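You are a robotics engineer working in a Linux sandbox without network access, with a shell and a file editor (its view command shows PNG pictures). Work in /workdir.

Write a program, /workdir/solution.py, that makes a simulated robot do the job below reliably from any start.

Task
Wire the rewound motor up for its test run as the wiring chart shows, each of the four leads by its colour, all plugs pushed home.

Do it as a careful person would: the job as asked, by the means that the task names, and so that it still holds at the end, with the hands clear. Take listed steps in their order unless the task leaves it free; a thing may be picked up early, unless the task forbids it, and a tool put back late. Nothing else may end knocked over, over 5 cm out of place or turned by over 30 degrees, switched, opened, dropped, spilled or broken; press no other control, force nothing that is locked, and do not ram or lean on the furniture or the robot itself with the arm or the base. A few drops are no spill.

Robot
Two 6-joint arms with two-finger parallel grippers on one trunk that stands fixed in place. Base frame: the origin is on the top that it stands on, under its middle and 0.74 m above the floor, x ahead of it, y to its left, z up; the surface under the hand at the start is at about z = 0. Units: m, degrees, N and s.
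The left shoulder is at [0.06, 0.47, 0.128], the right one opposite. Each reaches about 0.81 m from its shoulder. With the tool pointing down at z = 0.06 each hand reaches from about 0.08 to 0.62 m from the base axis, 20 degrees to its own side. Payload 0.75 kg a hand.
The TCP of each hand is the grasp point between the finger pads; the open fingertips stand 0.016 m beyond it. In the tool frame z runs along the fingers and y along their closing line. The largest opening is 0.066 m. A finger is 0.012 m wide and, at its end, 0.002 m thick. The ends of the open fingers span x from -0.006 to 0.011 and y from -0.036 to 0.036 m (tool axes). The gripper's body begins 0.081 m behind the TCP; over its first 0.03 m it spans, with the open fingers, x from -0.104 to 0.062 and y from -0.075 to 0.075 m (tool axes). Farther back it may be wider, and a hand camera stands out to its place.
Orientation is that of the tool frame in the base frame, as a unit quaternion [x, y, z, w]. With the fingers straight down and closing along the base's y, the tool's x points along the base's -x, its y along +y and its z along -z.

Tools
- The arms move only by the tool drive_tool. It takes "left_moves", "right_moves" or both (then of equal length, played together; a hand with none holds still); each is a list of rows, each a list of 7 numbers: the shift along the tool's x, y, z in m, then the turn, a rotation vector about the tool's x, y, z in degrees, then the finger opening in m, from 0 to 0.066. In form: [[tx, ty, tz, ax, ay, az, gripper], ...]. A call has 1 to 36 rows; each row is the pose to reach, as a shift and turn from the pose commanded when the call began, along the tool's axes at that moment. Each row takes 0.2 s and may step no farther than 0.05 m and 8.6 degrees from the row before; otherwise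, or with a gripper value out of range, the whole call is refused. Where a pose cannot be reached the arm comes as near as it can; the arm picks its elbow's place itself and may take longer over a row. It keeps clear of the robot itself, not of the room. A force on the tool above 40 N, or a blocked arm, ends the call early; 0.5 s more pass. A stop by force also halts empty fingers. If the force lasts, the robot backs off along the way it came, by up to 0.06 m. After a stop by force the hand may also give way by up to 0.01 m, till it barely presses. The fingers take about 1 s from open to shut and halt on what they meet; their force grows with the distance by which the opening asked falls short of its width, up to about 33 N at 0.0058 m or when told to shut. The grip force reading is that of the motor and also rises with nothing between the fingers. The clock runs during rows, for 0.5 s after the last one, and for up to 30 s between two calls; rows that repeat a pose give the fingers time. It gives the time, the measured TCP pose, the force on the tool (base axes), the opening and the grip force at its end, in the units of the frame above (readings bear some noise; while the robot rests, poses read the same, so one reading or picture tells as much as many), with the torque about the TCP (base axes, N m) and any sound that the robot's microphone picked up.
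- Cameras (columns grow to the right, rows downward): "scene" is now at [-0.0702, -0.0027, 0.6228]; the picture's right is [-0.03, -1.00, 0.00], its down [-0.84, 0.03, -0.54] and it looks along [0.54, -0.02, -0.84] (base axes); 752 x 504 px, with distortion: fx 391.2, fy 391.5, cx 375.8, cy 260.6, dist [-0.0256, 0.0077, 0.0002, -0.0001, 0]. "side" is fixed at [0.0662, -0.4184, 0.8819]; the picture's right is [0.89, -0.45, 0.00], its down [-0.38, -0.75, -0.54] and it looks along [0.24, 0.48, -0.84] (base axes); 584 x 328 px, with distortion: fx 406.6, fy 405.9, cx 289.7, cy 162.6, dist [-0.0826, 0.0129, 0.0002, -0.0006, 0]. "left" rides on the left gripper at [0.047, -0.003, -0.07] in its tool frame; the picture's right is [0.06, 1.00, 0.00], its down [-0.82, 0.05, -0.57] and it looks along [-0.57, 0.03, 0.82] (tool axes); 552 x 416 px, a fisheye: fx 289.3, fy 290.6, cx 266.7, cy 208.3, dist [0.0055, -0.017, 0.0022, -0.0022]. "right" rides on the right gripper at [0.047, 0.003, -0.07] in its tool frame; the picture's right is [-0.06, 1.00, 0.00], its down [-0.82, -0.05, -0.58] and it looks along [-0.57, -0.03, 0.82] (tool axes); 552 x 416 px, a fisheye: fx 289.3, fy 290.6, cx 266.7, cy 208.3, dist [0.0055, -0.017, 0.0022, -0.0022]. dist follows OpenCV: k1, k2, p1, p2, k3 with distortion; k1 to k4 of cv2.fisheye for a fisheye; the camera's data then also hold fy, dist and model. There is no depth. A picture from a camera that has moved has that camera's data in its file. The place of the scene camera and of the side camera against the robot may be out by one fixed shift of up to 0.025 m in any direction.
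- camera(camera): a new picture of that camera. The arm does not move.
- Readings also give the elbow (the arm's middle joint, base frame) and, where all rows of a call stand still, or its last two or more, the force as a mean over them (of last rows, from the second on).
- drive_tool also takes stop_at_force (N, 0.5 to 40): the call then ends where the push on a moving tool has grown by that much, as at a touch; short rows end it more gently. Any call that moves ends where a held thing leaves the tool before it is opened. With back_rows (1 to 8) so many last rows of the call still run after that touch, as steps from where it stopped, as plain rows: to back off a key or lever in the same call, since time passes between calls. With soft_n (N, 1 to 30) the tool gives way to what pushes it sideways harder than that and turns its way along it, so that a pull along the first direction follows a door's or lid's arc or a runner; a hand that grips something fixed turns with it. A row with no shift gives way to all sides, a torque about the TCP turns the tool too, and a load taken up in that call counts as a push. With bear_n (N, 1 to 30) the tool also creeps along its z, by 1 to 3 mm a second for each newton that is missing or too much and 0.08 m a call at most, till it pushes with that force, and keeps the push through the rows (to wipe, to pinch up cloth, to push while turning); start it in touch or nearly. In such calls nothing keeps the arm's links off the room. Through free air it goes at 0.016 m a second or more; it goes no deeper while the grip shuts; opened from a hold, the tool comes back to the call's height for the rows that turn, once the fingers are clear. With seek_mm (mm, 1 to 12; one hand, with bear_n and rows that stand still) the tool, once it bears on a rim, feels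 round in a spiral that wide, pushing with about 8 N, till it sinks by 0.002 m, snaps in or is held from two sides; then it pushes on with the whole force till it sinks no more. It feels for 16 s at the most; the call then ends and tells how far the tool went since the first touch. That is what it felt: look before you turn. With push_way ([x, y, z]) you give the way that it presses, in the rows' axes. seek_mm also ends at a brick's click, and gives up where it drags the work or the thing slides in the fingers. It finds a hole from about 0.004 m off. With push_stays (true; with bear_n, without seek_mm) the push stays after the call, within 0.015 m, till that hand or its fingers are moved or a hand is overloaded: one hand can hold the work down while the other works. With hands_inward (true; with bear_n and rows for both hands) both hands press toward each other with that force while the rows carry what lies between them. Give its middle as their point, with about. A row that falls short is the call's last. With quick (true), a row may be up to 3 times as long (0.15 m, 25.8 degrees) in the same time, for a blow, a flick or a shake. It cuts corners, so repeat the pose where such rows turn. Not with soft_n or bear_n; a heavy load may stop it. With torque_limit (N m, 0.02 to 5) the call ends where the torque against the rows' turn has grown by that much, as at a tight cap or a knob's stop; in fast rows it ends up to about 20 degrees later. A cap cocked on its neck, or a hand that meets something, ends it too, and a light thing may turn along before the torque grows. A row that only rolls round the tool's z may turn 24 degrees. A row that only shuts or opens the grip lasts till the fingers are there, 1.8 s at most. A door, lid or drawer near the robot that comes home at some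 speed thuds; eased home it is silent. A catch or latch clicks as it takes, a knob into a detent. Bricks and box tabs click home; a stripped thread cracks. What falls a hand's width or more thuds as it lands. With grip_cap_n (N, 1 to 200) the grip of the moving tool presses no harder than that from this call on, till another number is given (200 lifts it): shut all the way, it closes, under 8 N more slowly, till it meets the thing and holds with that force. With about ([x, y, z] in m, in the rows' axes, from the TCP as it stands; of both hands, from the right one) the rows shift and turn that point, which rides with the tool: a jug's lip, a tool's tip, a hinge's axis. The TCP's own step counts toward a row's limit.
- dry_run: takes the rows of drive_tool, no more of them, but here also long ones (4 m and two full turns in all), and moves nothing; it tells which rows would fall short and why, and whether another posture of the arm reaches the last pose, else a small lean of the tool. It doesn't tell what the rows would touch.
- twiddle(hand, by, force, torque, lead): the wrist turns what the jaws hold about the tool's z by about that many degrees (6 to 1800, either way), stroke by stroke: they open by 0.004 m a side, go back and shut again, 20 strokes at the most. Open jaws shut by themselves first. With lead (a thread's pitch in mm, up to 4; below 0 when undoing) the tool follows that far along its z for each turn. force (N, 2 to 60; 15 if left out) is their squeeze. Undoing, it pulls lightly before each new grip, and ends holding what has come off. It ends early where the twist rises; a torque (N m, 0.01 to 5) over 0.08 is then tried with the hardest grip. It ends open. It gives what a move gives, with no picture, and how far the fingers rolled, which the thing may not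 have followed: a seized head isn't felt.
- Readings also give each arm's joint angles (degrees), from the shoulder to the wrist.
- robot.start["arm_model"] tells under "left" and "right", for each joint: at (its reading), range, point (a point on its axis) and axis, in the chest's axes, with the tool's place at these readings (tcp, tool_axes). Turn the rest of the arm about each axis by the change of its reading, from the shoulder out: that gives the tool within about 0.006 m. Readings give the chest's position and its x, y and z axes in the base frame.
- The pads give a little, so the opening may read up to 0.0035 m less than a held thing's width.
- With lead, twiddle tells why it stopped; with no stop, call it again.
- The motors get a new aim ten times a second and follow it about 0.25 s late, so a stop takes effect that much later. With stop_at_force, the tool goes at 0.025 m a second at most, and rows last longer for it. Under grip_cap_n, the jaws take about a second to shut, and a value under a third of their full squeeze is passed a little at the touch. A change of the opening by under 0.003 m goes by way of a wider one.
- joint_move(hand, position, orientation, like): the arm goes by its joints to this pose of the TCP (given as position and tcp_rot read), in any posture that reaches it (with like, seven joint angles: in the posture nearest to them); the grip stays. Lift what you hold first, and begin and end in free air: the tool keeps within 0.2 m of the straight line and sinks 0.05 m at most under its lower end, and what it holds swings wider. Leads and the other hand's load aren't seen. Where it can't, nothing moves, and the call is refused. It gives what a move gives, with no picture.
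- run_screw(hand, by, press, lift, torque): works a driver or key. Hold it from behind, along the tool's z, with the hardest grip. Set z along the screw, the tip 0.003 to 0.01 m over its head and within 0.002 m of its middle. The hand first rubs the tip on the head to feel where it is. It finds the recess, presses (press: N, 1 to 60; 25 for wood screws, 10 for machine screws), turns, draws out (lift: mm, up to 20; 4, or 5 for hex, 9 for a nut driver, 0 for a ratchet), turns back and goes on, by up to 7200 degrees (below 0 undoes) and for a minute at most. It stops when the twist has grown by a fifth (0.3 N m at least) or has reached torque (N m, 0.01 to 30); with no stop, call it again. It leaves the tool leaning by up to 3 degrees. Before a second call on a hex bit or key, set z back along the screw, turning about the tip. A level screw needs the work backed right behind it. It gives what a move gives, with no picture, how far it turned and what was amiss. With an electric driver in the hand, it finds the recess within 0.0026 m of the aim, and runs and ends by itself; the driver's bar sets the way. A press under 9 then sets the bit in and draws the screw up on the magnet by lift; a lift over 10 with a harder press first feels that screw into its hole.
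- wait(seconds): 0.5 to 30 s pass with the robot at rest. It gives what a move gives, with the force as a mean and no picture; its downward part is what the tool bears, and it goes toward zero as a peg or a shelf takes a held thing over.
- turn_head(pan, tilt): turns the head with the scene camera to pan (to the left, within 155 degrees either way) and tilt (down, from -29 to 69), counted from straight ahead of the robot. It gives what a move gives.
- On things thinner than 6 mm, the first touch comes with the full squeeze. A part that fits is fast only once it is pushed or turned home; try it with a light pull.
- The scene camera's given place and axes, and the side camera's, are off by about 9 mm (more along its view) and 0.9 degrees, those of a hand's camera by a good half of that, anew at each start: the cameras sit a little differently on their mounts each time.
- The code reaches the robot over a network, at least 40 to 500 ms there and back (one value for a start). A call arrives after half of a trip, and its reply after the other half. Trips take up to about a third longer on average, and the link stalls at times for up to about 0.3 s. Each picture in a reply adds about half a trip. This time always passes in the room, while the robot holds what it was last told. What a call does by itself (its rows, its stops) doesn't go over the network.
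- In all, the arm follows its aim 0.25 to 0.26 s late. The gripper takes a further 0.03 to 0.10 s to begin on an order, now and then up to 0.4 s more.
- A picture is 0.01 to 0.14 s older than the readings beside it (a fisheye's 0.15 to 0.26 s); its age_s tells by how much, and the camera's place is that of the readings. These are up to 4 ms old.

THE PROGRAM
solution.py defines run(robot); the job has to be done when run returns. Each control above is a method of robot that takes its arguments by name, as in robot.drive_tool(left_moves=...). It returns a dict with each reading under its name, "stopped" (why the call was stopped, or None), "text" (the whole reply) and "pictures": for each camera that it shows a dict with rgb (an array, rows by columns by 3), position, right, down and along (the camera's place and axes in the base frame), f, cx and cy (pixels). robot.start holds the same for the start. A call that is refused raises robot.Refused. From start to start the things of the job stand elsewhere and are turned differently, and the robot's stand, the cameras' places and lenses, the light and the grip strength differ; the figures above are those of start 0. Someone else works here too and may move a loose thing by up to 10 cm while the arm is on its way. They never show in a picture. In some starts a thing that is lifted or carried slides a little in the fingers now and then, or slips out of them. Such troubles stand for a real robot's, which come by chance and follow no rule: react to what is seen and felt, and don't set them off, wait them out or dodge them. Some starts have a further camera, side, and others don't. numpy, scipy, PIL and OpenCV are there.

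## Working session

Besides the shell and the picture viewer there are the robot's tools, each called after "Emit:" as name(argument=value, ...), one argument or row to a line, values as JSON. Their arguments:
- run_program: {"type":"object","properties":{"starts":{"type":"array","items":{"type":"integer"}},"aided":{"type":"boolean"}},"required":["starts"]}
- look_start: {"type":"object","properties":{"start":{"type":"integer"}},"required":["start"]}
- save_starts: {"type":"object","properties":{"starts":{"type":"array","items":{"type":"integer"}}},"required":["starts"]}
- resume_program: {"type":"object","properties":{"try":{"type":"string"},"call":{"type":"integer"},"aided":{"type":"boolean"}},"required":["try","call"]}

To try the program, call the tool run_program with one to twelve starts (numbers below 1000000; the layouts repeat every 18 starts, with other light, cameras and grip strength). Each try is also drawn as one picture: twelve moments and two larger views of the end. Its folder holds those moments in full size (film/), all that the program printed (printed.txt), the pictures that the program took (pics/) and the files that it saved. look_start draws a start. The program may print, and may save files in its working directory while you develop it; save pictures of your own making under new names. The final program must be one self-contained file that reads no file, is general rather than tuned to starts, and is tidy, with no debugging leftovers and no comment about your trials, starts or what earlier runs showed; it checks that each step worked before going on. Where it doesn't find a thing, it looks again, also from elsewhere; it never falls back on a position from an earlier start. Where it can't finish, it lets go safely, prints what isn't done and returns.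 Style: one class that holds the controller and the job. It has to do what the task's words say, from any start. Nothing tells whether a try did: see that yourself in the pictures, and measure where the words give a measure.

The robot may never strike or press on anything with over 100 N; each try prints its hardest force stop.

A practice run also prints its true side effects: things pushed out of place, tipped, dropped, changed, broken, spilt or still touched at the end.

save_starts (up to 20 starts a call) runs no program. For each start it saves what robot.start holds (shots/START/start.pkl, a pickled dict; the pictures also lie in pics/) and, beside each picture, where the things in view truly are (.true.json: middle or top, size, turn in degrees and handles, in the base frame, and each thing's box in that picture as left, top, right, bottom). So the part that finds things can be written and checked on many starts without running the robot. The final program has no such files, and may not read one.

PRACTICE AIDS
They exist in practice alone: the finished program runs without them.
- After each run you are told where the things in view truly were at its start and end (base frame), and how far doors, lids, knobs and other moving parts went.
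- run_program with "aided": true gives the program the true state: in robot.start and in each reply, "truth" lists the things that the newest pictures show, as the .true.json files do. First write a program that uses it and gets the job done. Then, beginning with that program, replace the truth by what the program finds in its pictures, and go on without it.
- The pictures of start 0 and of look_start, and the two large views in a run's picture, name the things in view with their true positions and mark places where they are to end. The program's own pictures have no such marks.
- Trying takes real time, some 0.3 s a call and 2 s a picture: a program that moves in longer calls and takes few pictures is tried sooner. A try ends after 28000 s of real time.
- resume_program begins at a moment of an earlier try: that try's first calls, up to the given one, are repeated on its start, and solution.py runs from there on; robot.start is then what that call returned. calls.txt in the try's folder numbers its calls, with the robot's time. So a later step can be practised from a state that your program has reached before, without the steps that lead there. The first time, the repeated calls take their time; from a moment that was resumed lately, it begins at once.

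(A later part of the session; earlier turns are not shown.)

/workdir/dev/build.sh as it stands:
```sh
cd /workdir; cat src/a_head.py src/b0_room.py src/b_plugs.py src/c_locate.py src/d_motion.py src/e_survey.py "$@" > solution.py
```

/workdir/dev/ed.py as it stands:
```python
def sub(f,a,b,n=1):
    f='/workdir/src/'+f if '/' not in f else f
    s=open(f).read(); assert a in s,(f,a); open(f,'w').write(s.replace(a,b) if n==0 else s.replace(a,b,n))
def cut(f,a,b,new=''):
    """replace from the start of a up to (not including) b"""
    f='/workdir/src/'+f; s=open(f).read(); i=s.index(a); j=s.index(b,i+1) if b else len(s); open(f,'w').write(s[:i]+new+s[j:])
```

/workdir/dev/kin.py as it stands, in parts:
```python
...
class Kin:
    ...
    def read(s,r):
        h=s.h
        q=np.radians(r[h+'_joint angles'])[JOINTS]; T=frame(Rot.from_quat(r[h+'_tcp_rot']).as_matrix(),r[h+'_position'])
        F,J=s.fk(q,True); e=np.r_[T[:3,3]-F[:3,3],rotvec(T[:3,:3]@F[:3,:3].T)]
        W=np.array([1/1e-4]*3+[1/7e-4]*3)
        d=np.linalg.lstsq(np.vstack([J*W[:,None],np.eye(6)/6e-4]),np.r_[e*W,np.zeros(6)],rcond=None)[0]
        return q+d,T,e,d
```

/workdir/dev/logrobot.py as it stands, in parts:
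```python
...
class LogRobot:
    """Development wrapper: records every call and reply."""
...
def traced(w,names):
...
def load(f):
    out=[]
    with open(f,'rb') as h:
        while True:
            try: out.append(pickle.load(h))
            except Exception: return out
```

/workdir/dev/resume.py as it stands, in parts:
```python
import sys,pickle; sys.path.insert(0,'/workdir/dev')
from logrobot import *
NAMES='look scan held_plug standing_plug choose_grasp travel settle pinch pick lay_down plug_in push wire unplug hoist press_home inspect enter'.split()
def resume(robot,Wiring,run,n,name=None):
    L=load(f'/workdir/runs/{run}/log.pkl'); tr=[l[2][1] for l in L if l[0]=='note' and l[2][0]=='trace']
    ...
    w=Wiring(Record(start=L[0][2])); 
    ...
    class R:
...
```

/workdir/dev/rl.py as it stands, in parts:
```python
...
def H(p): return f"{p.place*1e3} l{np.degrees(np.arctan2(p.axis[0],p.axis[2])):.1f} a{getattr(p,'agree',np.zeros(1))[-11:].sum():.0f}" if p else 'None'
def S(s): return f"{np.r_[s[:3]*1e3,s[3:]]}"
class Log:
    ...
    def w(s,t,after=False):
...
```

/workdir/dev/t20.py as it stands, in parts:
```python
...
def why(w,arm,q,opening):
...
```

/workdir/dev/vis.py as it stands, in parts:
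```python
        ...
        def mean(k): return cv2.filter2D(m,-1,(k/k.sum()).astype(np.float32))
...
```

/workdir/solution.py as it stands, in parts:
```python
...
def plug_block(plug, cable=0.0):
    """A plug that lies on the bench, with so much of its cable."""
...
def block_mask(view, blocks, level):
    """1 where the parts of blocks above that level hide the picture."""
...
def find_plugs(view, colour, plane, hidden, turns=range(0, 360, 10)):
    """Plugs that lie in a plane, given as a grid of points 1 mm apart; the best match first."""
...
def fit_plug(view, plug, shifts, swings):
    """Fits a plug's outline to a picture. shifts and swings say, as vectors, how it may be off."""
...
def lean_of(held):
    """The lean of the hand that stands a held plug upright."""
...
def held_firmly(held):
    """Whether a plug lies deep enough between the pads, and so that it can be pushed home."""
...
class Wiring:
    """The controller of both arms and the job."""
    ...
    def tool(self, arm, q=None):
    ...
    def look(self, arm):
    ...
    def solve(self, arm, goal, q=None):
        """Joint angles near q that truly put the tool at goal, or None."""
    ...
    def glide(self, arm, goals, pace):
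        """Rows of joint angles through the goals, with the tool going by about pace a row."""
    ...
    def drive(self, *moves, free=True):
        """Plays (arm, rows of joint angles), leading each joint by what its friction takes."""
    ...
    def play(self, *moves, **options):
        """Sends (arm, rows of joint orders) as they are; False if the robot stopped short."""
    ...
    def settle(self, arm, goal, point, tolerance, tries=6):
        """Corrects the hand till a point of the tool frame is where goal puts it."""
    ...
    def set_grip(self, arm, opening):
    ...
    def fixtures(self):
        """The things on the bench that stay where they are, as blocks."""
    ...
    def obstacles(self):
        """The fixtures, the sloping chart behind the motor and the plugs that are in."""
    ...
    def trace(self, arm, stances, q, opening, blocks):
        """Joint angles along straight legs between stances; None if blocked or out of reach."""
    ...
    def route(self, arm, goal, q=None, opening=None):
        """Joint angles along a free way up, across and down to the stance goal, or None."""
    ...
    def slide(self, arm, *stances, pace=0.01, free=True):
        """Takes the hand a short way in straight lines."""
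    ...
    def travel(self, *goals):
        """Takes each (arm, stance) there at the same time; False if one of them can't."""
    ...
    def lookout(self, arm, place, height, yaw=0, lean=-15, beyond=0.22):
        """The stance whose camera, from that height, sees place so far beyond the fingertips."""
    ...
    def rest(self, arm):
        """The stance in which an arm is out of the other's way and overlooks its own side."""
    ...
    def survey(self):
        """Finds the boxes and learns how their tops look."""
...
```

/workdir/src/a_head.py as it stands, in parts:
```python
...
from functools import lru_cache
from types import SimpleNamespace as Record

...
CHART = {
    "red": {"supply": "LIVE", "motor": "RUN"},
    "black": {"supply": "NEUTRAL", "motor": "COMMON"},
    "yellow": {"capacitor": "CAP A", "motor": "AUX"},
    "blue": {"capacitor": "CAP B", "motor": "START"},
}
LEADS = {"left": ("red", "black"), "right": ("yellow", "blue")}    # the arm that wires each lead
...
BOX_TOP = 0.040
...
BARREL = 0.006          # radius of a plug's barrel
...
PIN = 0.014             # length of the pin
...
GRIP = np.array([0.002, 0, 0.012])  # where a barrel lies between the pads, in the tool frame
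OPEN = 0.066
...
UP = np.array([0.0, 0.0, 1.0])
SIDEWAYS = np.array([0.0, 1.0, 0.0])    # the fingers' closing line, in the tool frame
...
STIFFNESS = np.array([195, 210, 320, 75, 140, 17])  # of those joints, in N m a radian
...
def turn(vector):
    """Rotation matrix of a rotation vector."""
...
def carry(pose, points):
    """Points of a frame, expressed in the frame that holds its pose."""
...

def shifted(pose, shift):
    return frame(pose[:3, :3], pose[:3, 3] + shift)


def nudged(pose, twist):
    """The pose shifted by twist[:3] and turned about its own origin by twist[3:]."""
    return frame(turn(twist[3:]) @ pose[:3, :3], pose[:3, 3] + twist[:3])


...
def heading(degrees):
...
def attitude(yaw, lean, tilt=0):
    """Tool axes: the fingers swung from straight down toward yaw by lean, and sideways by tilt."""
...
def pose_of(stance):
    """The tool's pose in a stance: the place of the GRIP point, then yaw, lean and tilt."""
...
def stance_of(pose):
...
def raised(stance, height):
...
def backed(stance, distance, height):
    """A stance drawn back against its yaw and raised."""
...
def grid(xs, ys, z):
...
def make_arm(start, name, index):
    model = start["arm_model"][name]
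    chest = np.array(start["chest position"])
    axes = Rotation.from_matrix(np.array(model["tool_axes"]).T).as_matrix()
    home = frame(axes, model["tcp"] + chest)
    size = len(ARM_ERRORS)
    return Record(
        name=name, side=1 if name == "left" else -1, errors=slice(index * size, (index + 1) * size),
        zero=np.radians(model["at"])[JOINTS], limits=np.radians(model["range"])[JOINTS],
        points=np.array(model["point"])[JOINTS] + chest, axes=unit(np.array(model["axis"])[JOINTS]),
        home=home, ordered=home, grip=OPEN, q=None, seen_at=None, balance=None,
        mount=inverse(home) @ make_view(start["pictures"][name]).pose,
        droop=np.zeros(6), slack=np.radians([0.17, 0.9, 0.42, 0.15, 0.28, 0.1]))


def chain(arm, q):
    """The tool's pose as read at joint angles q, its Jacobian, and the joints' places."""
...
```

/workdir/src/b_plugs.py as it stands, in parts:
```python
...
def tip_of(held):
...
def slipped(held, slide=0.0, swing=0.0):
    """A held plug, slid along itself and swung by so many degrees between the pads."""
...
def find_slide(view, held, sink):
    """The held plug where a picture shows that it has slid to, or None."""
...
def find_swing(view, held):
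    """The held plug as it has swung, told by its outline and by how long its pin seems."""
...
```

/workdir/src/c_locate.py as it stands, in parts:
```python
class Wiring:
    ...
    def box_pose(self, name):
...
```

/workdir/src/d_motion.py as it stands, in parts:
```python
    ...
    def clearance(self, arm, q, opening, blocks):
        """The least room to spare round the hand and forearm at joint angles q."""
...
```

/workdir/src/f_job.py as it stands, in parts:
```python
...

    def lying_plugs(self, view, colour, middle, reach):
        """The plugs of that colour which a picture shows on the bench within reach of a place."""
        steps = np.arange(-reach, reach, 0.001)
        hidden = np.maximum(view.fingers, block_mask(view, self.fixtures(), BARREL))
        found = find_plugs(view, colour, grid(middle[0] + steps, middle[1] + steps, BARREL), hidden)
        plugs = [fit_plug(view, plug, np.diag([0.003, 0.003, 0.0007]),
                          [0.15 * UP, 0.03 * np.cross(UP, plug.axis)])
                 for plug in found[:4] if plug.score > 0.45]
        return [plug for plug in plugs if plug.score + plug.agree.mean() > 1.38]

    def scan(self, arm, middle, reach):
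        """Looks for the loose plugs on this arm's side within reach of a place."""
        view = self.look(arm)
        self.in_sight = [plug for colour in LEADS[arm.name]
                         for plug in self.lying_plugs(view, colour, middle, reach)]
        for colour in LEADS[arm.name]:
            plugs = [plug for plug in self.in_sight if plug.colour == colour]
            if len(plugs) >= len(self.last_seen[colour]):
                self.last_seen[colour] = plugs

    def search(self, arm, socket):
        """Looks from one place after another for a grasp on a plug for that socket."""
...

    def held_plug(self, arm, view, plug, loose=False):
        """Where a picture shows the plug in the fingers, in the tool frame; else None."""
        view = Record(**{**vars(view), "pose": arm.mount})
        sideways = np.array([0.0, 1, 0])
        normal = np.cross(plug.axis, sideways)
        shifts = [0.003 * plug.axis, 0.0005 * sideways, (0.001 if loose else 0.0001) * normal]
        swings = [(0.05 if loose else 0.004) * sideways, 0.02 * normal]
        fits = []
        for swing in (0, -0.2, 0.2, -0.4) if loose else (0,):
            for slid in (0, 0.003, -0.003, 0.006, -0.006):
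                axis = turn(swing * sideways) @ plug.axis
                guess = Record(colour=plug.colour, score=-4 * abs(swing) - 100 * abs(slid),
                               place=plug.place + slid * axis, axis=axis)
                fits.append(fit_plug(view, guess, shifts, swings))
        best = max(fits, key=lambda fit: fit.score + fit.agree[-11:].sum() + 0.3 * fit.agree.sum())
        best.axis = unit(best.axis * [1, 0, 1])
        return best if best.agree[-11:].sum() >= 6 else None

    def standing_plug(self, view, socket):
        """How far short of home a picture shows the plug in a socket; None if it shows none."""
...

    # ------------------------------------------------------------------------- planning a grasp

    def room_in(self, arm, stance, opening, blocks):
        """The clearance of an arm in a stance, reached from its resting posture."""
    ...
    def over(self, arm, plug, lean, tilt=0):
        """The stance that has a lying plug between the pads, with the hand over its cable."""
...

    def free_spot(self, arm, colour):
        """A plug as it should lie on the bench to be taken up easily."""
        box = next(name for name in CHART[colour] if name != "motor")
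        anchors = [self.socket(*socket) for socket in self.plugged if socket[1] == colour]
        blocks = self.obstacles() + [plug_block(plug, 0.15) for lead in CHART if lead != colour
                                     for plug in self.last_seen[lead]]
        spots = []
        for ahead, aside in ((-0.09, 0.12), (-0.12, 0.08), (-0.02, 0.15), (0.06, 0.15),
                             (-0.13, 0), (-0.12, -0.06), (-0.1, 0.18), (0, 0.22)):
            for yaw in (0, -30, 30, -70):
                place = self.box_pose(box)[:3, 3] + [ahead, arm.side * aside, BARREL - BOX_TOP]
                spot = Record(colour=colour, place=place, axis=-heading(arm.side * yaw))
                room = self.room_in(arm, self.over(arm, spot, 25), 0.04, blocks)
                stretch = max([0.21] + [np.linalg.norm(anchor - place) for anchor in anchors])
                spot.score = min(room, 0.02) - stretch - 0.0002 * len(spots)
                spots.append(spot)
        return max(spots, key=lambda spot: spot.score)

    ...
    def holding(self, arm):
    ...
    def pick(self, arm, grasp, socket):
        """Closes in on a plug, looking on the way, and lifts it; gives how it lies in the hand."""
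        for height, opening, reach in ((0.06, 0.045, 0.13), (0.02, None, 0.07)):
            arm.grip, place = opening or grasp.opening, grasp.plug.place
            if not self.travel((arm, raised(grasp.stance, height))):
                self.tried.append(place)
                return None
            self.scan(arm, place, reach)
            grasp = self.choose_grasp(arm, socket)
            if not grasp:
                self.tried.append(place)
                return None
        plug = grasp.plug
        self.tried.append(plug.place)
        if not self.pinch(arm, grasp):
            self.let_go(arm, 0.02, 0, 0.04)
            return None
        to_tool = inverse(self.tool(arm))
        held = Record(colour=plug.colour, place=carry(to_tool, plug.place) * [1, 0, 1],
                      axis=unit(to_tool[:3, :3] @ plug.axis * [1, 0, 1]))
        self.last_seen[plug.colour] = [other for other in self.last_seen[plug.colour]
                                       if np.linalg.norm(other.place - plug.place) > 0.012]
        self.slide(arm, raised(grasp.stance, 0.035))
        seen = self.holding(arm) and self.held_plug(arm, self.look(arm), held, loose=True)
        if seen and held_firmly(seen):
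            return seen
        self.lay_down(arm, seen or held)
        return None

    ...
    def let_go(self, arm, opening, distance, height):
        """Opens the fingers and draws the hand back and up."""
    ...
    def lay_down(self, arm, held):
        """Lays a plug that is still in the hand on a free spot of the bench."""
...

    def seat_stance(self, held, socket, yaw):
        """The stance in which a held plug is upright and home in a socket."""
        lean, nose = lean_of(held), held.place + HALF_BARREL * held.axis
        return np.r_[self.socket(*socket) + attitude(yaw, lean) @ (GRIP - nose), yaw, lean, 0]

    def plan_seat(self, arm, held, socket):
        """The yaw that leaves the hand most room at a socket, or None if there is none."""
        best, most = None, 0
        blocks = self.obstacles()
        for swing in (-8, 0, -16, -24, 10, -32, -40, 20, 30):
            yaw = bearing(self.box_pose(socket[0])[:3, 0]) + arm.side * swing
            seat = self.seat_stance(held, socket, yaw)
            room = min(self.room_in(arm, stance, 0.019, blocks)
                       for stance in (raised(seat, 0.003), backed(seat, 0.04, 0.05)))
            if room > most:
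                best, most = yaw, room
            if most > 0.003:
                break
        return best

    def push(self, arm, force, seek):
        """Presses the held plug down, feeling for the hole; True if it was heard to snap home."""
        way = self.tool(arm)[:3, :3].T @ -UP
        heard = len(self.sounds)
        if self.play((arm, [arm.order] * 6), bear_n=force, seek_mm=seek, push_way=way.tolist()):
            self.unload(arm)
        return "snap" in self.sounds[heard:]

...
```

```bash
cd /workdir/dev; python3 - <<'E'
from ed import *
sub('a_head.py',"home=home, ordered=home, grip=OPEN, q=None, seen_at","home=home, grip=OPEN, q=None, order=None, seen_at")
F='f_job.py'
cut(F,'    def lying_plugs(','    def scan(','''    def lying_plugs(self, view, colour, middle, reach):
        """The plugs of that colour which a picture shows on the bench within reach of a place."""
        steps = np.arange(-reach, reach, 0.001)
        hidden = np.maximum(view.fingers, block_mask(view, self.fixtures(), BARREL))
        found = find_plugs(view, colour, grid(middle[0] + steps, middle[1] + steps, BARREL), hidden)
        plugs = []
        for plug in found[:4]:
            plug = fit_plug(view, plug, np.diag([0.003, 0.003, 0.0007]),
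                            [0.15 * UP, 0.03 * np.cross(UP, plug.axis)])
            known = any(np.linalg.norm(seen.place - plug.place) < 0.008
                        and seen.axis @ plug.axis > 0.95 for seen in self.last_seen[colour])
            if plug.score + min(plug.agree.mean(), 0.93) > (1.1 if known else 1.38):
                plugs.append(plug)
        return plugs

''')
cut(F,'    def held_plug(','    # ------------------------------------------------------------------------- planning','''    def held_plug(self, arm, held, fresh=False):
        """Looks how the plug lies in the fingers; None if it isn't seen there."""
        view = self.look(arm)
        view = Record(**{**vars(view), "pose": arm.mount})
        seen = find_slide(view, held, 0.001 if fresh else 0.0001)
        return find_swing(view, seen) if seen and fresh else seen

''')
sub(F,'''        blocks = self.obstacles() + [plug_block(plug, 0.15) for lead in CHART if lead != colour
                                     for plug in self.last_seen[lead]]
''','''        blocks = self.obstacles() + [plug_block(plug, 0.15)
                                     for plugs in self.last_seen.values() for plug in plugs]
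''')
sub(F,"self.held_plug(arm, self.look(arm), held, loose=True)","self.held_plug(arm, held, fresh=True)")
sub(F,'''        if seen and held_firmly(seen):
            return seen
''','''        if seen:
            self.tried.pop()
        if seen and held_firmly(seen):
            return seen
''')
cut(F,'    def seat_stance(','    def plan_seat(','''    def seat_stance(self, held, socket, yaw):
        """The stance in which a held plug is upright and home in a socket."""
        lean = min(lean_of(held), 77)
        reach = attitude(yaw, lean) @ (tip_of(held) - GRIP)
        return np.r_[self.socket(*socket) - PIN * UP - reach, yaw, lean, 0]

''')
cut(F,'    def push(',None,'''    def bear(self, arm, held, seat, short, force):
        """Aims a held plug so far short of its seat, and loads the joints to press it straight down.

        Gives how far short it then is and the force that is left on it. A force below 0 pulls.
        """
        q = self.solve(arm, pose_of(raised(seat, short)))
        q = arm.q if q is None else q
        pose, jacobian, _ = chain(arm, q)
        levers = jacobian.T @ np.r_[UP, np.cross(pose[:3, :3] @ tip_of(held), UP)]
        ways = np.linalg.solve(jacobian, np.r_[UP if force < 0 else -UP, 0, 0, 0])
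        order = q + arm.droop + arm.slack * np.clip(ways / 0.3, -1, 1) - force * levers / STIFFNESS
        self.play((arm, [order] * 2))
        reached = (carry(self.tool(arm), tip_of(held)) - carry(pose_of(seat), tip_of(held)))[2]
        return reached, force + (reached - short) / (levers @ (levers / STIFFNESS))

    def push(self, arm, held, socket, seat, short):
        """Presses a held plug down step by step till it snaps home; False if it stays on the rim."""
        heard, force = self.sounds.count("snap"), -1.5
        for _ in range(30):
            short, force = self.bear(arm, held, seat, short - 0.0007, max(force + 1.5, 0))
            if self.sounds.count("snap") > heard:
                self.bear(arm, held, seat, short - 0.001, max(force + 3, 9))
                self.home.add(socket)
                break
            if force > (7.5 if short > PIN - 0.004 else 18) or short < -0.005 or not self.holding(arm):
                break
        if socket not in self.home and short > PIN - 0.004:
            return False
        self.bear(arm, held, seat, short - 0.0005, 1)
        return True

    def enter(self, arm, held, socket, yaw):
        """Feels for the hole with a held plug, which may be swung more than it seems to be."""
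        for swing, aside in ((0, 0), (-4.5, 0), (4.5, 0), (-9, 0), (9, 0), (0, 0.002), (0, -0.002)):
            guess = slipped(held, 0, swing) if swing else held
            seat = self.seat_stance(guess, socket, yaw) + [0, aside, 0, 0, 0, 0]
            if swing or aside:
                self.slide(arm, raised(seat, PIN + 0.003))
            self.settle(arm, pose_of(raised(seat, PIN + 0.002)), tip_of(guess),
                        [0.0007, 0.0007, 0.002], 3)
            if not self.holding(arm):
                return False
            if self.push(arm, guess, socket, seat, PIN + 0.001):
                return True
            self.slide(arm, raised(seat, PIN + 0.006), free=False)
        self.slide(arm, raised(seat, PIN + 0.03))
        return False

    def plug_in(self, arm, held, socket):
        """Carries a held plug to its socket and pushes it in; False if it didn't go in."""
        yaw = self.plan_seat(arm, held, socket)
        if yaw is None:
            return False
        if not self.travel((arm, backed(self.seat_stance(held, socket, yaw), 0.04, 0.05))):
            return False
        for height in (PIN + 0.012, PIN + 0.004):
            held = self.held_plug(arm, held) or held
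            if not (self.holding(arm) and held_firmly(held)):
                return False
            self.slide(arm, raised(self.seat_stance(held, socket, yaw), height))
        if not self.enter(arm, held, socket, yaw):
            return False
        self.plugged.add(socket)
        self.let_go(arm, 0.02, 0.04, 0.02)
        return True

    # ------------------------------------------------------------------------ plugs that are in

    def take_hold(self, arm, socket):
        """Grips the plug that stands in a socket: how it is held, its seat, and how far short."""
        axis = turn(np.radians(55) * SIDEWAYS) @ UP
        held = Record(colour=socket[1], place=GRIP + 0.001 * axis, axis=axis)
        yaw, arm.grip = self.plan_seat(arm, held, socket) or 0, 0.024
        if not self.travel((arm, backed(self.seat_stance(held, socket, yaw), 0.04, 0.025))):
            return None
        view = self.look(arm)
        short = standing_plug(view, socket[1], self.socket(*socket)) or 0
        seat = self.seat_stance(held, socket, yaw)
        self.slide(arm, backed(seat, 0.016, short + 0.005), raised(seat, short))
        self.settle(arm, pose_of(raised(seat, short)), GRIP, [0.001] * 3, 3)
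        self.set_grip(arm, 0)
        if self.holding(arm):
            return held, seat, short
        self.plugged.discard(socket)
        self.home.discard(socket)
        self.let_go(arm, 0.02, 0.04, 0.02)
        return None

    def press_home(self, arm, socket):
        """Takes a new hold of a plug that is in but not home, and pushes it again."""
        hold = self.take_hold(arm, socket)
        if hold:
            held, seat, short = hold
            self.push(arm, held, socket, seat, min(short, 0.008))
            self.let_go(arm, 0.02, 0.04, 0.02)

    def unplug(self, arm, socket):
        """Pulls the plug out of a socket; gives how it lies in the hand, or None."""
        hold = self.take_hold(arm, socket)
        if not hold:
            return None
        (held, seat, short), force = hold, 0
        for _ in range(20):
            short, force = self.bear(arm, held, seat, short + 0.002, min(force - 2, -1))
            if short > PIN or force < -25 or not self.holding(arm):
                break
        if short < PIN or not self.holding(arm):
            self.let_go(arm, 0.02, 0.04, 0.02)
            return None
        self.plugged.discard(socket)
        self.home.discard(socket)
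        self.slide(arm, raised(seat, 0.05))
        return held

    def hoist(self, arm, held):
        """Lifts a lead by one plug till the other hangs free, and lands that on a free spot."""
        self.last_seen[held.colour] = []
        spot = self.free_spot(arm, held.colour)
        self.last_seen[held.colour] = [spot]
        start, blocks = stance_of(self.tool(arm)), self.obstacles()
        for height, lean in ((0.46, 30), (0.43, 30), (0.43, 55), (0.39, 55)):
            above = np.r_[spot.place[:2], height, 0, lean, 0]
            landed = above + np.r_[0.15 * (start - above)[:2], 0.24 - height, 0, 0, 0]
            stances = [start, np.r_[start[:2], above[2:]], above, landed]
            way = self.trace(arm, stances, arm.q, 2 * BARREL, blocks)
            if way:
                self.drive((arm, self.glide(arm, way, 0.015)))
                return

    def inspect(self, arm, name):
        """Looks at this arm's plugs in a box; those that show pushed home count as home."""
        unsure = {(name, colour) for colour in LEADS[arm.name]} & self.plugged
        self.home |= unsure
        for swing, height, lean in ((-8, 0.12, 30), (-30, 0.13, 25), (15, 0.11, 40)):
            if unsure:
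                middle = np.mean([self.socket(*socket) for socket in unsure], 0) + 0.015 * UP
                arm.grip = OPEN
                if self.travel((arm, self.lookout(arm, middle, height, arm.side * swing, lean))):
                    view = self.look(arm)
                    for socket in sorted(unsure):
                        short = standing_plug(view, socket[1], self.socket(*socket))
                        if short is not None and abs(short) < 0.002:
                            unsure.remove(socket)
        self.home -= unsure

    # ---------------------------------------------------------------------------------- the job

    def wire(self, arm, colour):
        """Gets both plugs of a lead into their sockets."""
        sockets = [(box, colour) for box in CHART[colour]]
        self.tried = []
        for _ in range(10):
            free = [socket for socket in sockets if socket not in self.plugged]
            if not free:
                return
            socket = free[0]
            grasp = self.search(arm, socket)
            if grasp:
                held = self.pick(arm, grasp, socket)
            elif len(free) == 1:
                held, socket = self.unplug(arm, sockets[socket == sockets[0]]), sockets[0]
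                if held:
                    self.hoist(arm, held)
            else:
                return
            if held and not self.plug_in(arm, held, socket):
                self.lay_down(arm, held)
            if socket in self.plugged - self.home:
                self.press_home(arm, socket)

    def work(self):
        if not self.survey():
            return
        for _ in range(3):
            for arm, other in (self.arms, self.arms[::-1]):
                self.travel((other, self.rest(other)))
                for socket in sorted(self.plugged - self.home):
                    if socket[1] in LEADS[arm.name]:
                        self.press_home(arm, socket)
                for colour in LEADS[arm.name]:
                    self.wire(arm, colour)
            for arm in self.arms[::-1]:
                for name in reversed(CHART[LEADS[arm.name][0]]):
                    self.inspect(arm, name)
                self.travel((arm, self.rest(arm)))
            if len(self.home) == 8:
                return
''')
E
cat > main.py <<'E'


def run(robot):
    import sys; sys.path.insert(0,'/workdir/dev')
    from logrobot import LogRobot, traced
    from resume import NAMES
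    robot=LogRobot(robot); w=Wiring(robot)
    traced(w,NAMES)
    w.work(); print('home',len(w.home),'missing',[(b,c) for c in CHART for b in CHART[c] if (b,c) not in w.home],w.sounds)
E
sed -i "s/inspect enter'/inspect enter bear take_hold search'/" resume.py
cd ..; sh dev/build.sh src/f_job.py dev/main.py; python3 -m pyflakes solution.py; cd dev; python3 - <<'E'
from rl import *
D=pickle.load(open('../v/held.pkl','rb')); E=[]; t0=time.time()
for r in D:
    b=r.views[0]; v=Record(**{**vars(b.v),'pose':b.mount}); v.rgb=v.rgb.astype(np.float32)
    s=find_slide(v,r.prior,.001); f=s and find_swing(v,s)
    if not f or abs(lean_of(f)-r.true)>3 or not held_firmly(f): print(r.run,r.n,H(r.prior),H(f),round(r.true))
    else: E.append(lean_of(f)-r.true)
print(np.mean(E),np.std(E),(time.time()-t0)/len(D))
# offline plan check of inspect / hoist stances
for run in ('010_start22','010_start20','010_start19'):
    g=Log(run); w=g.w(g.tr[-1],True)
    for arm in w.arms:
        for name in CHART[LEADS[arm.name][0]]:
            middle=np.mean([w.socket(name,c) for c in LEADS[arm.name]],0)+.015*UP; arm.grip=OPEN
            print(run,arm.name,name,[(S(s),bool(w.route(arm,s))) for s in [w.lookout(arm,middle,h,arm.side*sw,l) for sw,h,l in ((-8, 0.12, 30), (-30, 0.13, 25), (15, 0.11, 40))]])
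E
```

```text
010_start0 86 [ 3.5  0.  12.7] l62.5 a0 [ 3.   0.3 11.9] l52.2 a8 49
010_start0 219 [ 0.6  0.  16.1] l54.4 a0 [ 1.7  0.1 17.5] l47.1 a7 44
010_start5 126 [ 3.1 -0.  11.6] l59.4 a0 [ 5.9  0.2 11.7] l44.3 a10 50
010_start16 328 [ 2.8  0.  12.4] l54.6 a0 [ 2.3 -0.  12.5] l59.4 a10 47
010_start19 136 [ 2.6 -0.  10.9] l90.7 a0 [ 2.2  0.1 11.3] l92.0 a6 90
010_start19 154 [ 3.  -0.  10.9] l60.4 a0 [ 0.8 -0.1 11.6] l63.5 a10 67
010_start19 187 [ 5.3  0.  13. ] l59.7 a0 [-3.2 -0.   9.9] l60.3 a11 60
010_start19 204 [ 2.9  0.  11.2] l58.4 a0 [-3.9 -0.   9.5] l58.4 a11 58
010_start19 262 [ 3.1 -0.  11. ] l74.8 a0 [ 2.  -0.  12.4] l75.8 a10 67
010_start22 89 [ 3.2 -0.  12.5] l87.1 a0 [ 3.9  0.4 10.2] l72.6 a10 68
010_start22 306 [ 2.4 -0.  11.1] l91.7 a0 [ 2.6  0.  11.1] l86.9 a8 90
-0.31519739345666553 1.0006435663797295 0.511056451421035
010_start22 left supply [('[258.  189.8  71.1  -8.   30.    0. ]', True), ('[252.9 182.6  74.2 -30.   25.    0. ]', True), ('[253.1 197.7  75.8  15.   40.    0. ]', True)]
010_start22 left motor [('[246.2  65.9  71.1  -8.   30.    0. ]', True), ('[241.1  58.6  74.2 -30.   25.    0. ]', True), ('[241.2  73.8  75.8  15.   40.    0. ]', True)]
010_start22 right capacitor [('[ 260.3 -123.6   69.9    8.    30.     0. ]', True), ('[ 255. -116.   73.   30.   25.    0.]', False), ('[ 255.6 -132.2   74.8  -15.    40.     0. ]', True)]
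010_start22 right motor [('[248.1  -0.3  69.9   8.   30.    0. ]', False), ('[242.8   7.4  73.   30.   25.    0. ]', True), ('[243.5  -8.8  74.8 -15.   40.    0. ]', False)]
010_start20 left supply [('[306.5 187.7  69.5  -8.   30.    0. ]', True), ('[301.1 179.8  72.5 -30.   25.    0. ]', True), ('[301.7 196.6  74.7  15.   40.    0. ]', True)]
010_start20 left motor [('[293.9  64.   69.5  -8.   30.    0. ]', False), ('[288.5  56.1  72.5 -30.   25.    0. ]', True), ('[289.1  72.9  74.7  15.   40.    0. ]', False)]
010_start20 right capacitor [('[ 300.5 -125.6   72.4    8.    30.     0. ]', True), ('[ 295.9 -119.3   76.    30.    25.     0. ]', True), ('[ 296.  -132.6   76.4  -15.    40.     0. ]', True)]
010_start20 right motor [('[289.2  -2.1  72.4   8.   30.    0. ]', True), ('[284.6   4.2  76.   30.   25.    0. ]', True), ('[284.7  -9.1  76.4 -15.   40.    0. ]', True)]
010_start19 left supply [('[313.6 137.1  68.4  -8.   30.    0. ]', True), ('[307.9 129.   71.3 -30.   25.    0. ]', True), ('[309.2 146.6  73.7  15.   40.    0. ]', True)]
010_start19 left motor [('[299.5  13.2  68.4  -8.   30.    0. ]', False), ('[293.8   5.   71.3 -30.   25.    0. ]', False), ('[295.1  22.7  73.7  15.   40.    0. ]', False)]
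010_start19 right capacitor [('[ 311.5 -175.2   65.9    8.    30.     0. ]', False), ('[ 305.3 -166.    68.7   30.    25.     0. ]', False), ('[ 307.6 -185.9   71.5  -15.    40.     0. ]', False)]
010_start19 right motor [('[301.6 -51.4  65.9   8.   30.    0. ]', False), ('[295.4 -42.3  68.7  30.   25.    0. ]', False), ('[297.7 -62.2  71.5 -15.   40.    0. ]', False)]
python3.13: No module named pyflakes
```

```bash
cd /workdir/dev; python3 - <<'E'
from ed import *
cut('f_job.py','        for swing, height, lean in ((-8, 0.12, 30)','        self.home -= unsure','''        for swing, height, lean in ((-15, 0.05, 38), (-35, 0.07, 28), (15, 0.06, 32), (0, 0.1, 15)):
            if not unsure:
                break
            middle = np.mean([self.socket(*socket) for socket in unsure], 0)
            arm.grip = OPEN
            if self.travel((arm, backed(np.r_[middle, arm.side * swing, lean, 0], 0.06, height))):
                view = self.look(arm)
                for socket in sorted(unsure):
                    short = standing_plug(view, socket[1], self.socket(*socket))
                    if short is not None and abs(short) < 0.002:
                        unsure.remove(socket)
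''')
E
cd ..; sh dev/build.sh src/f_job.py dev/main.py; cd dev; python3 - <<'E'
from rl import *
for run in ('010_start22','010_start20','010_start19'):
    g=Log(run); w=g.w(g.tr[-1],True)
    for arm in w.arms:
        for name in CHART[LEADS[arm.name][0]]:
            middle=np.mean([w.socket(name,c) for c in LEADS[arm.name]],0); arm.grip=OPEN
            print(run,arm.name,name,[bool(w.route(arm,backed(np.r_[middle, arm.side * sw, l, 0], 0.06, h))) for sw,h,l in ((-15, 0.05, 38), (-35, 0.07, 28), (15, 0.06, 32), (0, 0.1, 15))])
        for c in LEADS[arm.name]:
          for box in CHART[c]:
            socket=(box,c); axis = turn(np.radians(55) * SIDEWAYS) @ UP; held = Record(colour=c, place=GRIP + 0.001 * axis, axis=axis); yaw=w.plan_seat(arm,held,socket); q0=arm.q; arm.grip=0.02
            arm.q=w.route(arm,raised(w.seat_stance(held,socket,yaw),.05))[-1]
            w.drive=lambda m: print('   ',socket,round(yaw),len(m[1]),max(stance_of(w.tool(arm,q))[2] for q in m[1]).round(2),S(stance_of(w.tool(arm,m[1][-1]))))
            w.hoist(arm,held); arm.q=q0
E
cat > lint.py <<'E'
import ast,builtins,sys
src=open('/workdir/solution.py').read(); t=ast.parse(src)
names={n.id for n in ast.walk(t) if isinstance(n,ast.Name) and isinstance(n.ctx,ast.Store)}|{n.arg for n in ast.walk(t) if isinstance(n,ast.arg)}
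defs={n.name for n in ast.walk(t) if isinstance(n,(ast.FunctionDef,ast.ClassDef))}
imp={(a.asname or a.name) for n in ast.walk(t) if isinstance(n,(ast.Import,ast.ImportFrom)) for a in n.names}
used={n.id for n in ast.walk(t) if isinstance(n,ast.Name) and isinstance(n.ctx,ast.Load)}; attrs={n.attr for n in ast.walk(t) if isinstance(n,ast.Attribute)}
selfa={n.attr for n in ast.walk(t) if isinstance(n,ast.Attribute) and getattr(n.value,'id','')=='self' and isinstance(n.ctx,ast.Load)}; selfs={n.attr for n in ast.walk(t) if isinstance(n,ast.Attribute) and isinstance(n.ctx,ast.Store)}
print('undefined',used-names-defs-imp-set(dir(builtins)),selfa-defs-selfs,'unused',(defs|imp|names)-used-attrs-{'run','__init__','_'})
print('long',[i+1 for i,l in enumerate(src.split('\n')) if len(l)>100])
E
python3 lint.py
```

```text
010_start22 left supply [True, False, True, True]
010_start22 left motor [True, True, False, True]
    ('supply', 'red') -16 48 0.43 [124.7 195.8 240.    0.   55.   -0. ]
    ('motor', 'red') -7 53 0.43 [123.  171.4 240.    0.   55.   -0. ]
010_start22 right capacitor [True, True, True, True]
010_start22 right motor [False, True, False, True]
    ('capacitor', 'yellow') 1 48 0.43 [ 125.7 -123.5  240.    -0.    55.     0. ]
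undefined set() set() unused {'tip', 'shifted'}
long [525, 579, 589, 622, 981, 985, 1003, 1020, 1030, 1031, 1083, 1297, 1312, 1320, 1492]Traceback (most recent call last):
  File "<stdin>", line 11, in <module>
  File "/workdir/solution.py", line 147, in raised
    return stance + np.r_[height * UP, 0, 0, 0]
           ~~~~~~~^~~~~~~~~~~~~~~~~~~~~~~~~~~~~
TypeError: unsupported operand type(s) for +: 'NoneType' and 'float'
```

```bash
cd /workdir/dev; python3 - <<'E'
from t20 import *
g=Log('010_start22'); w=g.w(g.tr[-1],True); arm=w.arms[1]; socket=('motor','yellow')
for lean in (45,55,65):
  axis = turn(np.radians(lean) * SIDEWAYS) @ UP; held = Record(colour='yellow', place=GRIP + 0.001 * axis, axis=axis)
  for yaw in (0,8,16,24,32,40,-10,-20):
    seat=w.seat_stance(held,socket,yaw); print(lean,yaw,[round(1e3*w.room_in(arm,s,.019,w.obstacles()),1) for s in (raised(seat,.003),backed(seat,.04,.05),backed(seat,.02,.04))],end='; ')
    if lean==55:
        q=reach(w,arm,backed(seat,.04,.05)); print(q is not None and why(w,arm,q,.019))
  print()
print(np.degrees(arm.limits).T)
arm=w.arms[0]
for xy in ((.28,.19),(.23,.05),(.14,.31),(.19,.31),(.2,.36),(.28,.35)):
  print(xy,[(l,y,max([0]+[h for h in np.arange(.3,.52,.02) if w.room_in(arm,np.r_[xy,h,y,l,0],.012,w.obstacles())>0]).__round__(2).__float__()) for l in (10,30,55,80) for y in (0,-50)])
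E
```

```text
45 0 [np.float64(2.1), np.float64(-35.2), np.float64(-16.7)]; 45 8 [np.float64(2.1), np.float64(-34.4), np.float64(-15.5)]; 45 16 [np.float64(0.8), np.float64(-14.8), np.float64(-2.9)]; 45 24 [np.float64(-1.7), np.float64(10.3), np.float64(16.4)]; 45 32 [np.float64(-5.4), np.float64(22.7), np.float64(15.1)]; 45 40 [np.float64(-5.5), np.float64(24.1), np.float64(11.4)]; 45 -10 [np.float64(2.1), np.float64(-32.8), np.float64(-14.7)]; 45 -20 [np.float64(-2.8), np.float64(-24.7), np.float64(-8.2)]; 
55 0 [np.float64(-20.3), np.float64(-53.3), np.float64(-38.8)]; hand -22 blk[ 10.   0. 700.] pt[  30.  -10. -180.] bench 94 fore -53 elb 249 q[ 96.  34.  81. -58.  84. 110.]
55 8 [np.float64(-18.9), np.float64(-48.8), np.float64(-37.5)]; hand -22 blk[ 10.   0. 700.] pt[  30.   20. -180.] bench 94 fore -49 elb 229 q[ 96.  28.  90. -61.  76. 110.]
55 16 [np.float64(-4.9), np.float64(-19.2), np.float64(-15.9)]; hand -12 blk[ 10.   0. 700.] pt[  30.   30. -180.] bench 94 fore -19 elb 208 q[ 96.  23.  98. -65.  68. 109.]
55 24 [np.float64(-1.0), np.float64(10.2), np.float64(10.2)]; hand 15 blk[ 10.   0. 700.] pt[  32.5   32.5 -155. ] bench 94 fore 10 elb 188 q[ 94.  19. 105. -70.  59. 108.]
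55 32 [np.float64(-3.4), np.float64(14.5), np.float64(14.5)]; hand 14 blk[ 10.   0. 700.] pt[  30.   75. -111.] bench 94 fore 39 elb 168 q[ 93.  15. 112. -75.  51. 107.]
55 40 [np.float64(-6.2), np.float64(23.3), np.float64(10.7)]; hand 23 blk[224.2 -21.3  85. ] pt[  8.4 -11.5  16. ] bench 94 fore 68 elb 150 q[ 90.  11. 117. -81.  42. 107.]
55 -10 [np.float64(-18.3), np.float64(-54.1), np.float64(-36.4)]; hand -5 blk[ 10.   0. 700.] pt[  30.  -30. -180.] bench 94 fore -54 elb 275 q[ 95.  41.  68. -55.  94. 111.]
55 -20 [np.float64(-11.5), np.float64(-42.1), np.float64(-27.7)]; hand 14 blk[ 10.   0. 700.] pt[  30.  -75. -111.] bench 94 fore -42 elb 300 q[ 94.  49.  52. -53. 105. 110.]

65 0 [np.float64(-37.8), np.float64(-44.8), np.float64(-53.5)]; 65 8 [np.float64(-35.6), np.float64(-39.1), np.float64(-48.0)]; 65 16 [np.float64(-14.5), np.float64(-13.5), np.float64(-18.6)]; 65 24 [np.float64(-1.2), np.float64(9.9), np.float64(9.2)]; 65 32 [np.float64(-3.2), np.float64(8.8), np.float64(6.9)]; 65 40 [np.float64(-6.5), np.float64(11.2), np.float64(9.9)]; 65 -10 [np.float64(-35.1), np.float64(-51.3), np.float64(-52.7)]; 65 -20 [np.float64(-26.2), np.float64(-49.9), np.float64(-40.6)]; 
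[[-175. -104.    2. -175. -105. -175.]
 [ 175.   70.  178.  175.  126.  175.]]
(0.28, 0.19) [(10, 0, 0.38), (10, -50, 0.4), (30, 0, 0.46), (30, -50, 0.48), (55, 0, 0.52), (55, -50, 0.52), (80, 0, 0.52), (80, -50, 0.0)]
(0.23, 0.05) [(10, 0, 0.32), (10, -50, 0.34), (30, 0, 0.36), (30, -50, 0.42), (55, 0, 0.44), (55, -50, 0.52), (80, 0, 0.0), (80, -50, 0.52)]
(0.14, 0.31) [(10, 0, 0.0), (10, -50, 0.42), (30, 0, 0.0), (30, -50, 0.5), (55, 0, 0.0), (55, -50, 0.0), (80, 0, 0.3), (80, -50, 0.0)]
(0.19, 0.31) [(10, 0, 0.4), (10, -50, 0.42), (30, 0, 0.44), (30, -50, 0.5), (55, 0, 0.5), (55, -50, 0.0), (80, 0, 0.0), (80, -50, 0.0)]
(0.2, 0.36) [(10, 0, 0.4), (10, -50, 0.42), (30, 0, 0.0), (30, -50, 0.5), (55, 0, 0.0), (55, -50, 0.52), (80, 0, 0.0), (80, -50, 0.0)]
(0.28, 0.35) [(10, 0, 0.42), (10, -50, 0.42), (30, 0, 0.5), (30, -50, 0.5), (55, 0, 0.0), (55, -50, 0.52), (80, 0, 0.0), (80, -50, 0.52)]
```

```bash
cd /workdir/dev; python3 - <<'E'
from ed import *
F='f_job.py'
sub(F,'''        for height, lean in ((0.46, 30), (0.43, 30), (0.43, 55), (0.39, 55)):
            above = np.r_[spot.place[:2], height, 0, lean, 0]''','''        for height, lean in ((0.45, 30), (0.44, 40), (0.42, 50), (0.38, 30)):
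            above = np.r_[spot.place[:2], height, -45 * arm.side, lean, 0]''')
sub(F,'''        best, most = None, 0
''','''        best, most = None, -0.002
''')
sub(F,'''            if room > most:
''','''            if room > most + 0.0002:
''')
sub(F,"(-8, 0, -16, -24, 10, -32, -40, 20, 30)","(-8, 0, -16, -20, -24, 10, -32, -40, 20, 30)")
cut('a_head.py','def shifted(','def nudged(')
E
cd ..; sh dev/build.sh src/f_job.py dev/main.py; cd dev; python3 - <<'E'
from rl import *
for run in ('010_start22','010_start20','010_start19'):
    g=Log(run); w=g.w(g.tr[-1],True)
    for arm in w.arms:
        for name in CHART[LEADS[arm.name][0]]:
            middle=np.mean([w.socket(name,c) for c in LEADS[arm.name]],0); arm.grip=OPEN
            print(run,arm.name,name,[bool(w.route(arm,backed(np.r_[middle, arm.side * sw, l, 0], 0.06, h))) for sw,h,l in ((-15, 0.05, 38), (-35, 0.07, 28), (15, 0.06, 32), (0, 0.1, 15))])
        for c in LEADS[arm.name]:
          for box in CHART[c]:
            w.last_seen={c:[] for c in CHART}
            socket=(box,c); axis = turn(np.radians(55) * SIDEWAYS) @ UP; held = Record(colour=c, place=GRIP + 0.001 * axis, axis=axis); yaw=w.plan_seat(arm,held,socket); q0=arm.q; arm.grip=0.02
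            way=yaw is not None and w.route(arm,raised(w.seat_stance(held,socket,yaw),.05))
            if not way: print('   no',socket,yaw); continue
            arm.q=way[-1]
            w.drive=lambda m: print('   ',socket,round(yaw),len(m[1]),max(stance_of(w.tool(arm,q))[2] for q in m[1]).round(2),S(stance_of(w.tool(arm,m[1][-1]))))
            w.hoist(arm,held); arm.q=q0
E
```

```text
010_start22 left supply [True, False, True, True]
010_start22 left motor [True, True, False, True]
010_start22 right capacitor [True, True, True, True]
010_start22 right motor [False, True, False, True]
    ('capacitor', 'yellow') 9 53 0.45 [ 125.7 -123.5  240.    45.    30.    -0. ]
010_start20 left supply [True, True, True, True]
010_start20 left motor [True, True, True, True]
010_start20 right capacitor [True, True, True, True]
010_start20 right motor [True, True, True, True]
    ('capacitor', 'yellow') 8 54 0.45 [ 169.9 -125.2  240.    45.    30.    -0. ]
010_start19 left supply [True, True, True, True]
010_start19 left motor [True, True, True, True]
    ('supply', 'red') -9 53 0.45 [177.  143.9 240.  -45.   30.    0. ]
010_start19 right capacitor [True, False, True, True]
010_start19 right motor [True, True, True, True]
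```

```bash
cd /workdir/dev; cat > t33.py <<'E'
from t20 import *
def tr(w,arm,stances,q,opening):
    blocks=w.obstacles(); room = min(0, w.clearance(arm, q, opening, blocks) - 0.001)
    for a, b in zip(stances, stances[1:]):
        count = int(max(np.linalg.norm((b - a)[:3]) / 0.028, np.linalg.norm((b - a)[3:]) / 5.5) + 0.999)
        for stance in np.linspace(a, b, count + 1)[1:]:
            before, q = q, w.solve(arm, pose_of(stance), q)
            if q is None: return f'unreach {S(stance)} {np.degrees(before)}'
            if abs(q - before).max() > 0.5 or q[4] < 0.15: return f'jump {S(stance)} {np.degrees(before)}{np.degrees(q)}'
            if w.clearance(arm, q, opening, blocks) < room: return f'room {S(stance)} '+why(w,arm,q,opening)
    return 'ok'
if __name__=='__main__':
  for run in ('010_start20',):
    g=Log(run); w=g.w(g.tr[-1],True)
    for arm in w.arms:
        for c in LEADS[arm.name]:
          for box in CHART[c]:
            w.last_seen={c:[] for c in CHART}
            socket=(box,c); axis = turn(np.radians(55) * SIDEWAYS) @ UP; held = Record(colour=c, place=GRIP + 0.001 * axis, axis=axis); yaw=w.plan_seat(arm,held,socket); q0=arm.q; arm.grip=0.02
            start=raised(w.seat_stance(held,socket,yaw),.05); q=w.route(arm,start)[-1]; spot=w.free_spot(arm,c)
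            above = np.r_[spot.place[:2], .44, -45 * arm.side, 40, 0]; landed = above + np.r_[0.15 * (start - above)[:2], 0.24 - .44, 0, 0, 0]
            print(socket,spot.place*1e3,tr(w,arm,[start, np.r_[start[:2], above[2:]], above, landed],q,.012))
E
python3 t33.py
```

```text
('supply', 'red') [151.5 190.9   6. ] room [281.5 211.9 216.7 -20.2  50.    0. ] hand 123 blk[281.5 211.9  85. ] pt[ 8.4 -6.  16. ] bench 215 fore -5 elb -40 q[ 70. -26. 129. -46.  50.  71.]
('motor', 'red') [151.5 190.9   6. ] room [153.7 188.3 415.  -45.   40.    0. ] hand 145 blk[ 10.   0. 700.] pt[-30. -75. -78.] bench 425 fore -1 elb -36 q[ 90. -25.  84. -25.  89.  35.]
('supply', 'black') [161.5 270.9   6. ] room [201.6 237.3 440.  -45.   40.    0. ] hand 210 blk[ 10.   0. 700.] pt[-30. -75. -78.] bench 450 fore -16 elb -51 q[ 71. -29.  80. -14.  90.  18.]
('motor', 'black') [161.5 270.9   6. ] room [188.4 224.5 440.  -45.   40.    0. ] hand 193 blk[ 10.   0. 700.] pt[-30. -75. -78.] bench 450 fore -12 elb -47 q[ 77. -27.  80. -18.  91.  23.]
('capacitor', 'yellow') [ 150.4 -128.3    6. ] room [ 160.1 -126.7  340.    45.    40.     0. ] hand 95 blk[ 10.   0. 700.] pt[-30.  75. -78.] bench 350 fore 29 elb -6 q[ 89. -19.  95. -28.  75.  45.]
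('motor', 'yellow') [ 150.4 -128.3    6. ] unreach [269.   13.2 440.   45.   40.    0. ] [ 74.6  24.2  25.7 -20.7  93.5  24.5]
('capacitor', 'blue') [ 160.4 -208.3    6. ] room [ 280.4 -149.3  300.4   29.7   46.2    0. ] hand 169 blk[ 10.   0. 700.] pt[  30.   75. -111.] bench 305 fore 34 elb -1 q[ 70. -18. 105. -33.  59.  50.]
('motor', 'blue') [ 160.4 -208.3    6. ] room [ 174.  -185.1  440.    45.    40.     0. ] hand 152 blk[ 10.   0. 700.] pt[-30.  75. -78.] bench 450 fore 19 elb -16 q[ 85. -21.  76. -25.  93.  32.]
```

```bash
cd /workdir/dev; python3 - <<'E'
from ed import *
F='f_job.py'
cut(F,'    def hoist(','    def inspect(','''    def hoist(self, arm, held):
        """Lifts a lead by one plug till the other hangs free, and lands that on a free spot."""
        self.last_seen[held.colour] = []
        start, blocks = stance_of(self.tool(arm)), self.obstacles()
        for height, spot, swing, lean in product((0.44, 0.39), self.free_spots(arm, held.colour)[:4],
                                                 (-15, 0, -30), (35, 50)):
            above = np.r_[spot.place[:2], height, arm.side * swing, lean, 0]
            landed = above + np.r_[0.15 * (start - above)[:2], 0.24 - height, 0, 0, 0]
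            stances = [start, np.r_[start[:2], height, start[3], lean + 10, 0], above, landed]
            way = self.trace(arm, stances, arm.q, 2 * BARREL, blocks)
            if way:
                self.drive((arm, self.glide(arm, way, 0.015)))
                self.last_seen[held.colour] = [spot]
                return

''')
cut(F,'    def free_spot(','    # ------------------------------------------------------------','''    def free_spots(self, arm, colour):
        """Plugs as they could lie on the bench to be taken up easily, the best first."""
        box = self.box_pose(next(iter(CHART[colour])))[:3, 3]
        anchors = [self.socket(*socket) for socket in self.plugged if socket[1] == colour]
        blocks = self.obstacles() + [plug_block(plug, 0.15)
                                     for plugs in self.last_seen.values() for plug in plugs]
        spots = []
        for ahead, aside in ((-0.09, 0.12), (-0.12, 0.08), (-0.02, 0.15), (0.06, 0.15),
                             (-0.13, 0), (-0.12, -0.06), (-0.1, 0.18), (0, 0.22)):
            place = box + [ahead, arm.side * aside, BARREL - BOX_TOP]
            stretch = max([0.21] + [np.linalg.norm(anchor - place) for anchor in anchors])
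            ways = [Record(colour=colour, place=place, axis=-heading(arm.side * yaw))
                    for yaw in (0, -30, 30, -70)]
            for spot in ways:
                room = self.room_in(arm, self.over(arm, spot, 25), 0.04, blocks)
                spot.score = min(room, 0.012) - stretch - 0.0008 * len(spots)
            spots.append(max(ways, key=lambda spot: spot.score))
        return sorted(spots, key=lambda spot: -spot.score)

''')
sub(F,"self.free_spot(arm, held.colour)","self.free_spots(arm, held.colour)[0]")
sub('a_head.py',"from types","from itertools import product\nfrom types")
E
cd ..; sh dev/build.sh src/f_job.py dev/main.py; cd dev; python3 lint.py; python3 - <<'E'
from rl import *
for run in ('010_start22','010_start20','010_start19'):
    g=Log(run); w=g.w(g.tr[-1],True)
    for arm in w.arms:
        for c in LEADS[arm.name]:
          for box in CHART[c]:
            w.last_seen={c:[] for c in CHART}
            socket=(box,c); axis = turn(np.radians(55) * SIDEWAYS) @ UP; held = Record(colour=c, place=GRIP + 0.001 * axis, axis=axis); yaw=w.plan_seat(arm,held,socket); q0=arm.q; arm.grip=0.02
            way=yaw is not None and w.route(arm,raised(w.seat_stance(held,socket,yaw),.05))
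            if not way: print('   no',socket,yaw); continue
            arm.q=way[-1]; t0=time.time()
            w.drive=lambda m: print('   ',socket,round(yaw),len(m[1]),max(stance_of(w.tool(arm,q))[2] for q in m[1]).round(2),S(stance_of(w.tool(arm,m[1][-1])).round(3)),round(time.time()-t0,1))
            w.hoist(arm,held); arm.q=q0
E
```

```text
undefined set() set() unused {'tip'}
long [522, 576, 586, 619, 978, 982, 1000, 1017, 1027, 1028, 1080, 1295, 1310, 1318, 1412, 1490]
    ('supply', 'red') -8 50 0.44 [125. 196. 240. -15.  35.   0.] 0.3
    ('motor', 'red') -7 54 0.44 [123. 171. 240. -15.  50.   0.] 0.3
    ('supply', 'black') -8 50 0.44 [125. 190. 240. -15.  35.   0.] 0.3
    ('motor', 'black') -7 54 0.44 [123. 177. 240. -15.  35.   0.] 0.3
    ('capacitor', 'yellow') 9 50 0.44 [ 126. -124.  240.   15.   50.   -0.] 0.4
    ('motor', 'yellow') 25 54 0.44 [ 124. -105.  240.   15.   50.   -0.] 0.4
    ('capacitor', 'blue') 9 50 0.44 [ 126. -130.  240.   15.   50.   -0.] 0.3
    ('motor', 'blue') 17 52 0.44 [ 124. -111.  240.   15.   50.   -0.] 0.4
    ('supply', 'red') -8 50 0.44 [171. 194. 240. -15.  35.   0.] 0.3
    ('motor', 'red') -8 55 0.44 [169. 170. 240. -15.  50.   0.] 0.3
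    ('supply', 'black') -8 51 0.44 [171. 188. 240. -15.  35.   0.] 0.3
    ('motor', 'black') -8 54 0.44 [169. 175. 240. -15.  35.   0.] 0.3
    ('capacitor', 'yellow') 8 51 0.44 [ 170. -125.  240.   15.   35.   -0.] 0.3
    ('motor', 'yellow') 16 55 0.44 [ 168. -107.  240.   15.   50.   -0.] 0.3
    ('capacitor', 'blue') 8 50 0.44 [ 170. -131.  240.   15.   35.   -0.] 0.3
    ('motor', 'blue') 8 53 0.44 [ 168. -112.  240.   15.   50.   -0.] 0.3
    ('supply', 'red') -9 51 0.44 [177. 144. 240. -15.  35.  -0.] 0.3
    ('motor', 'red') -9 48 0.39 [175. 119. 240. -15.  50.  -0.] 1.1
    ('supply', 'black') -9 53 0.44 [185. 206. 240.  -0.  35.   0.] 0.7
    ('motor', 'black') -9 57 0.44 [183. 193. 240.  -0.  50.   0.] 0.7
    ('capacitor', 'yellow') 7 50 0.44 [ 172. -176.  240.    0.   35.   -0.] 0.4
    ('motor', 'yellow') 7 54 0.44 [ 171. -158.  240.   15.   50.    0.] 0.4
    ('motor', 'blue') 7 53 0.44 [ 171. -163.  240.   15.   35.    0.] 0.3
```

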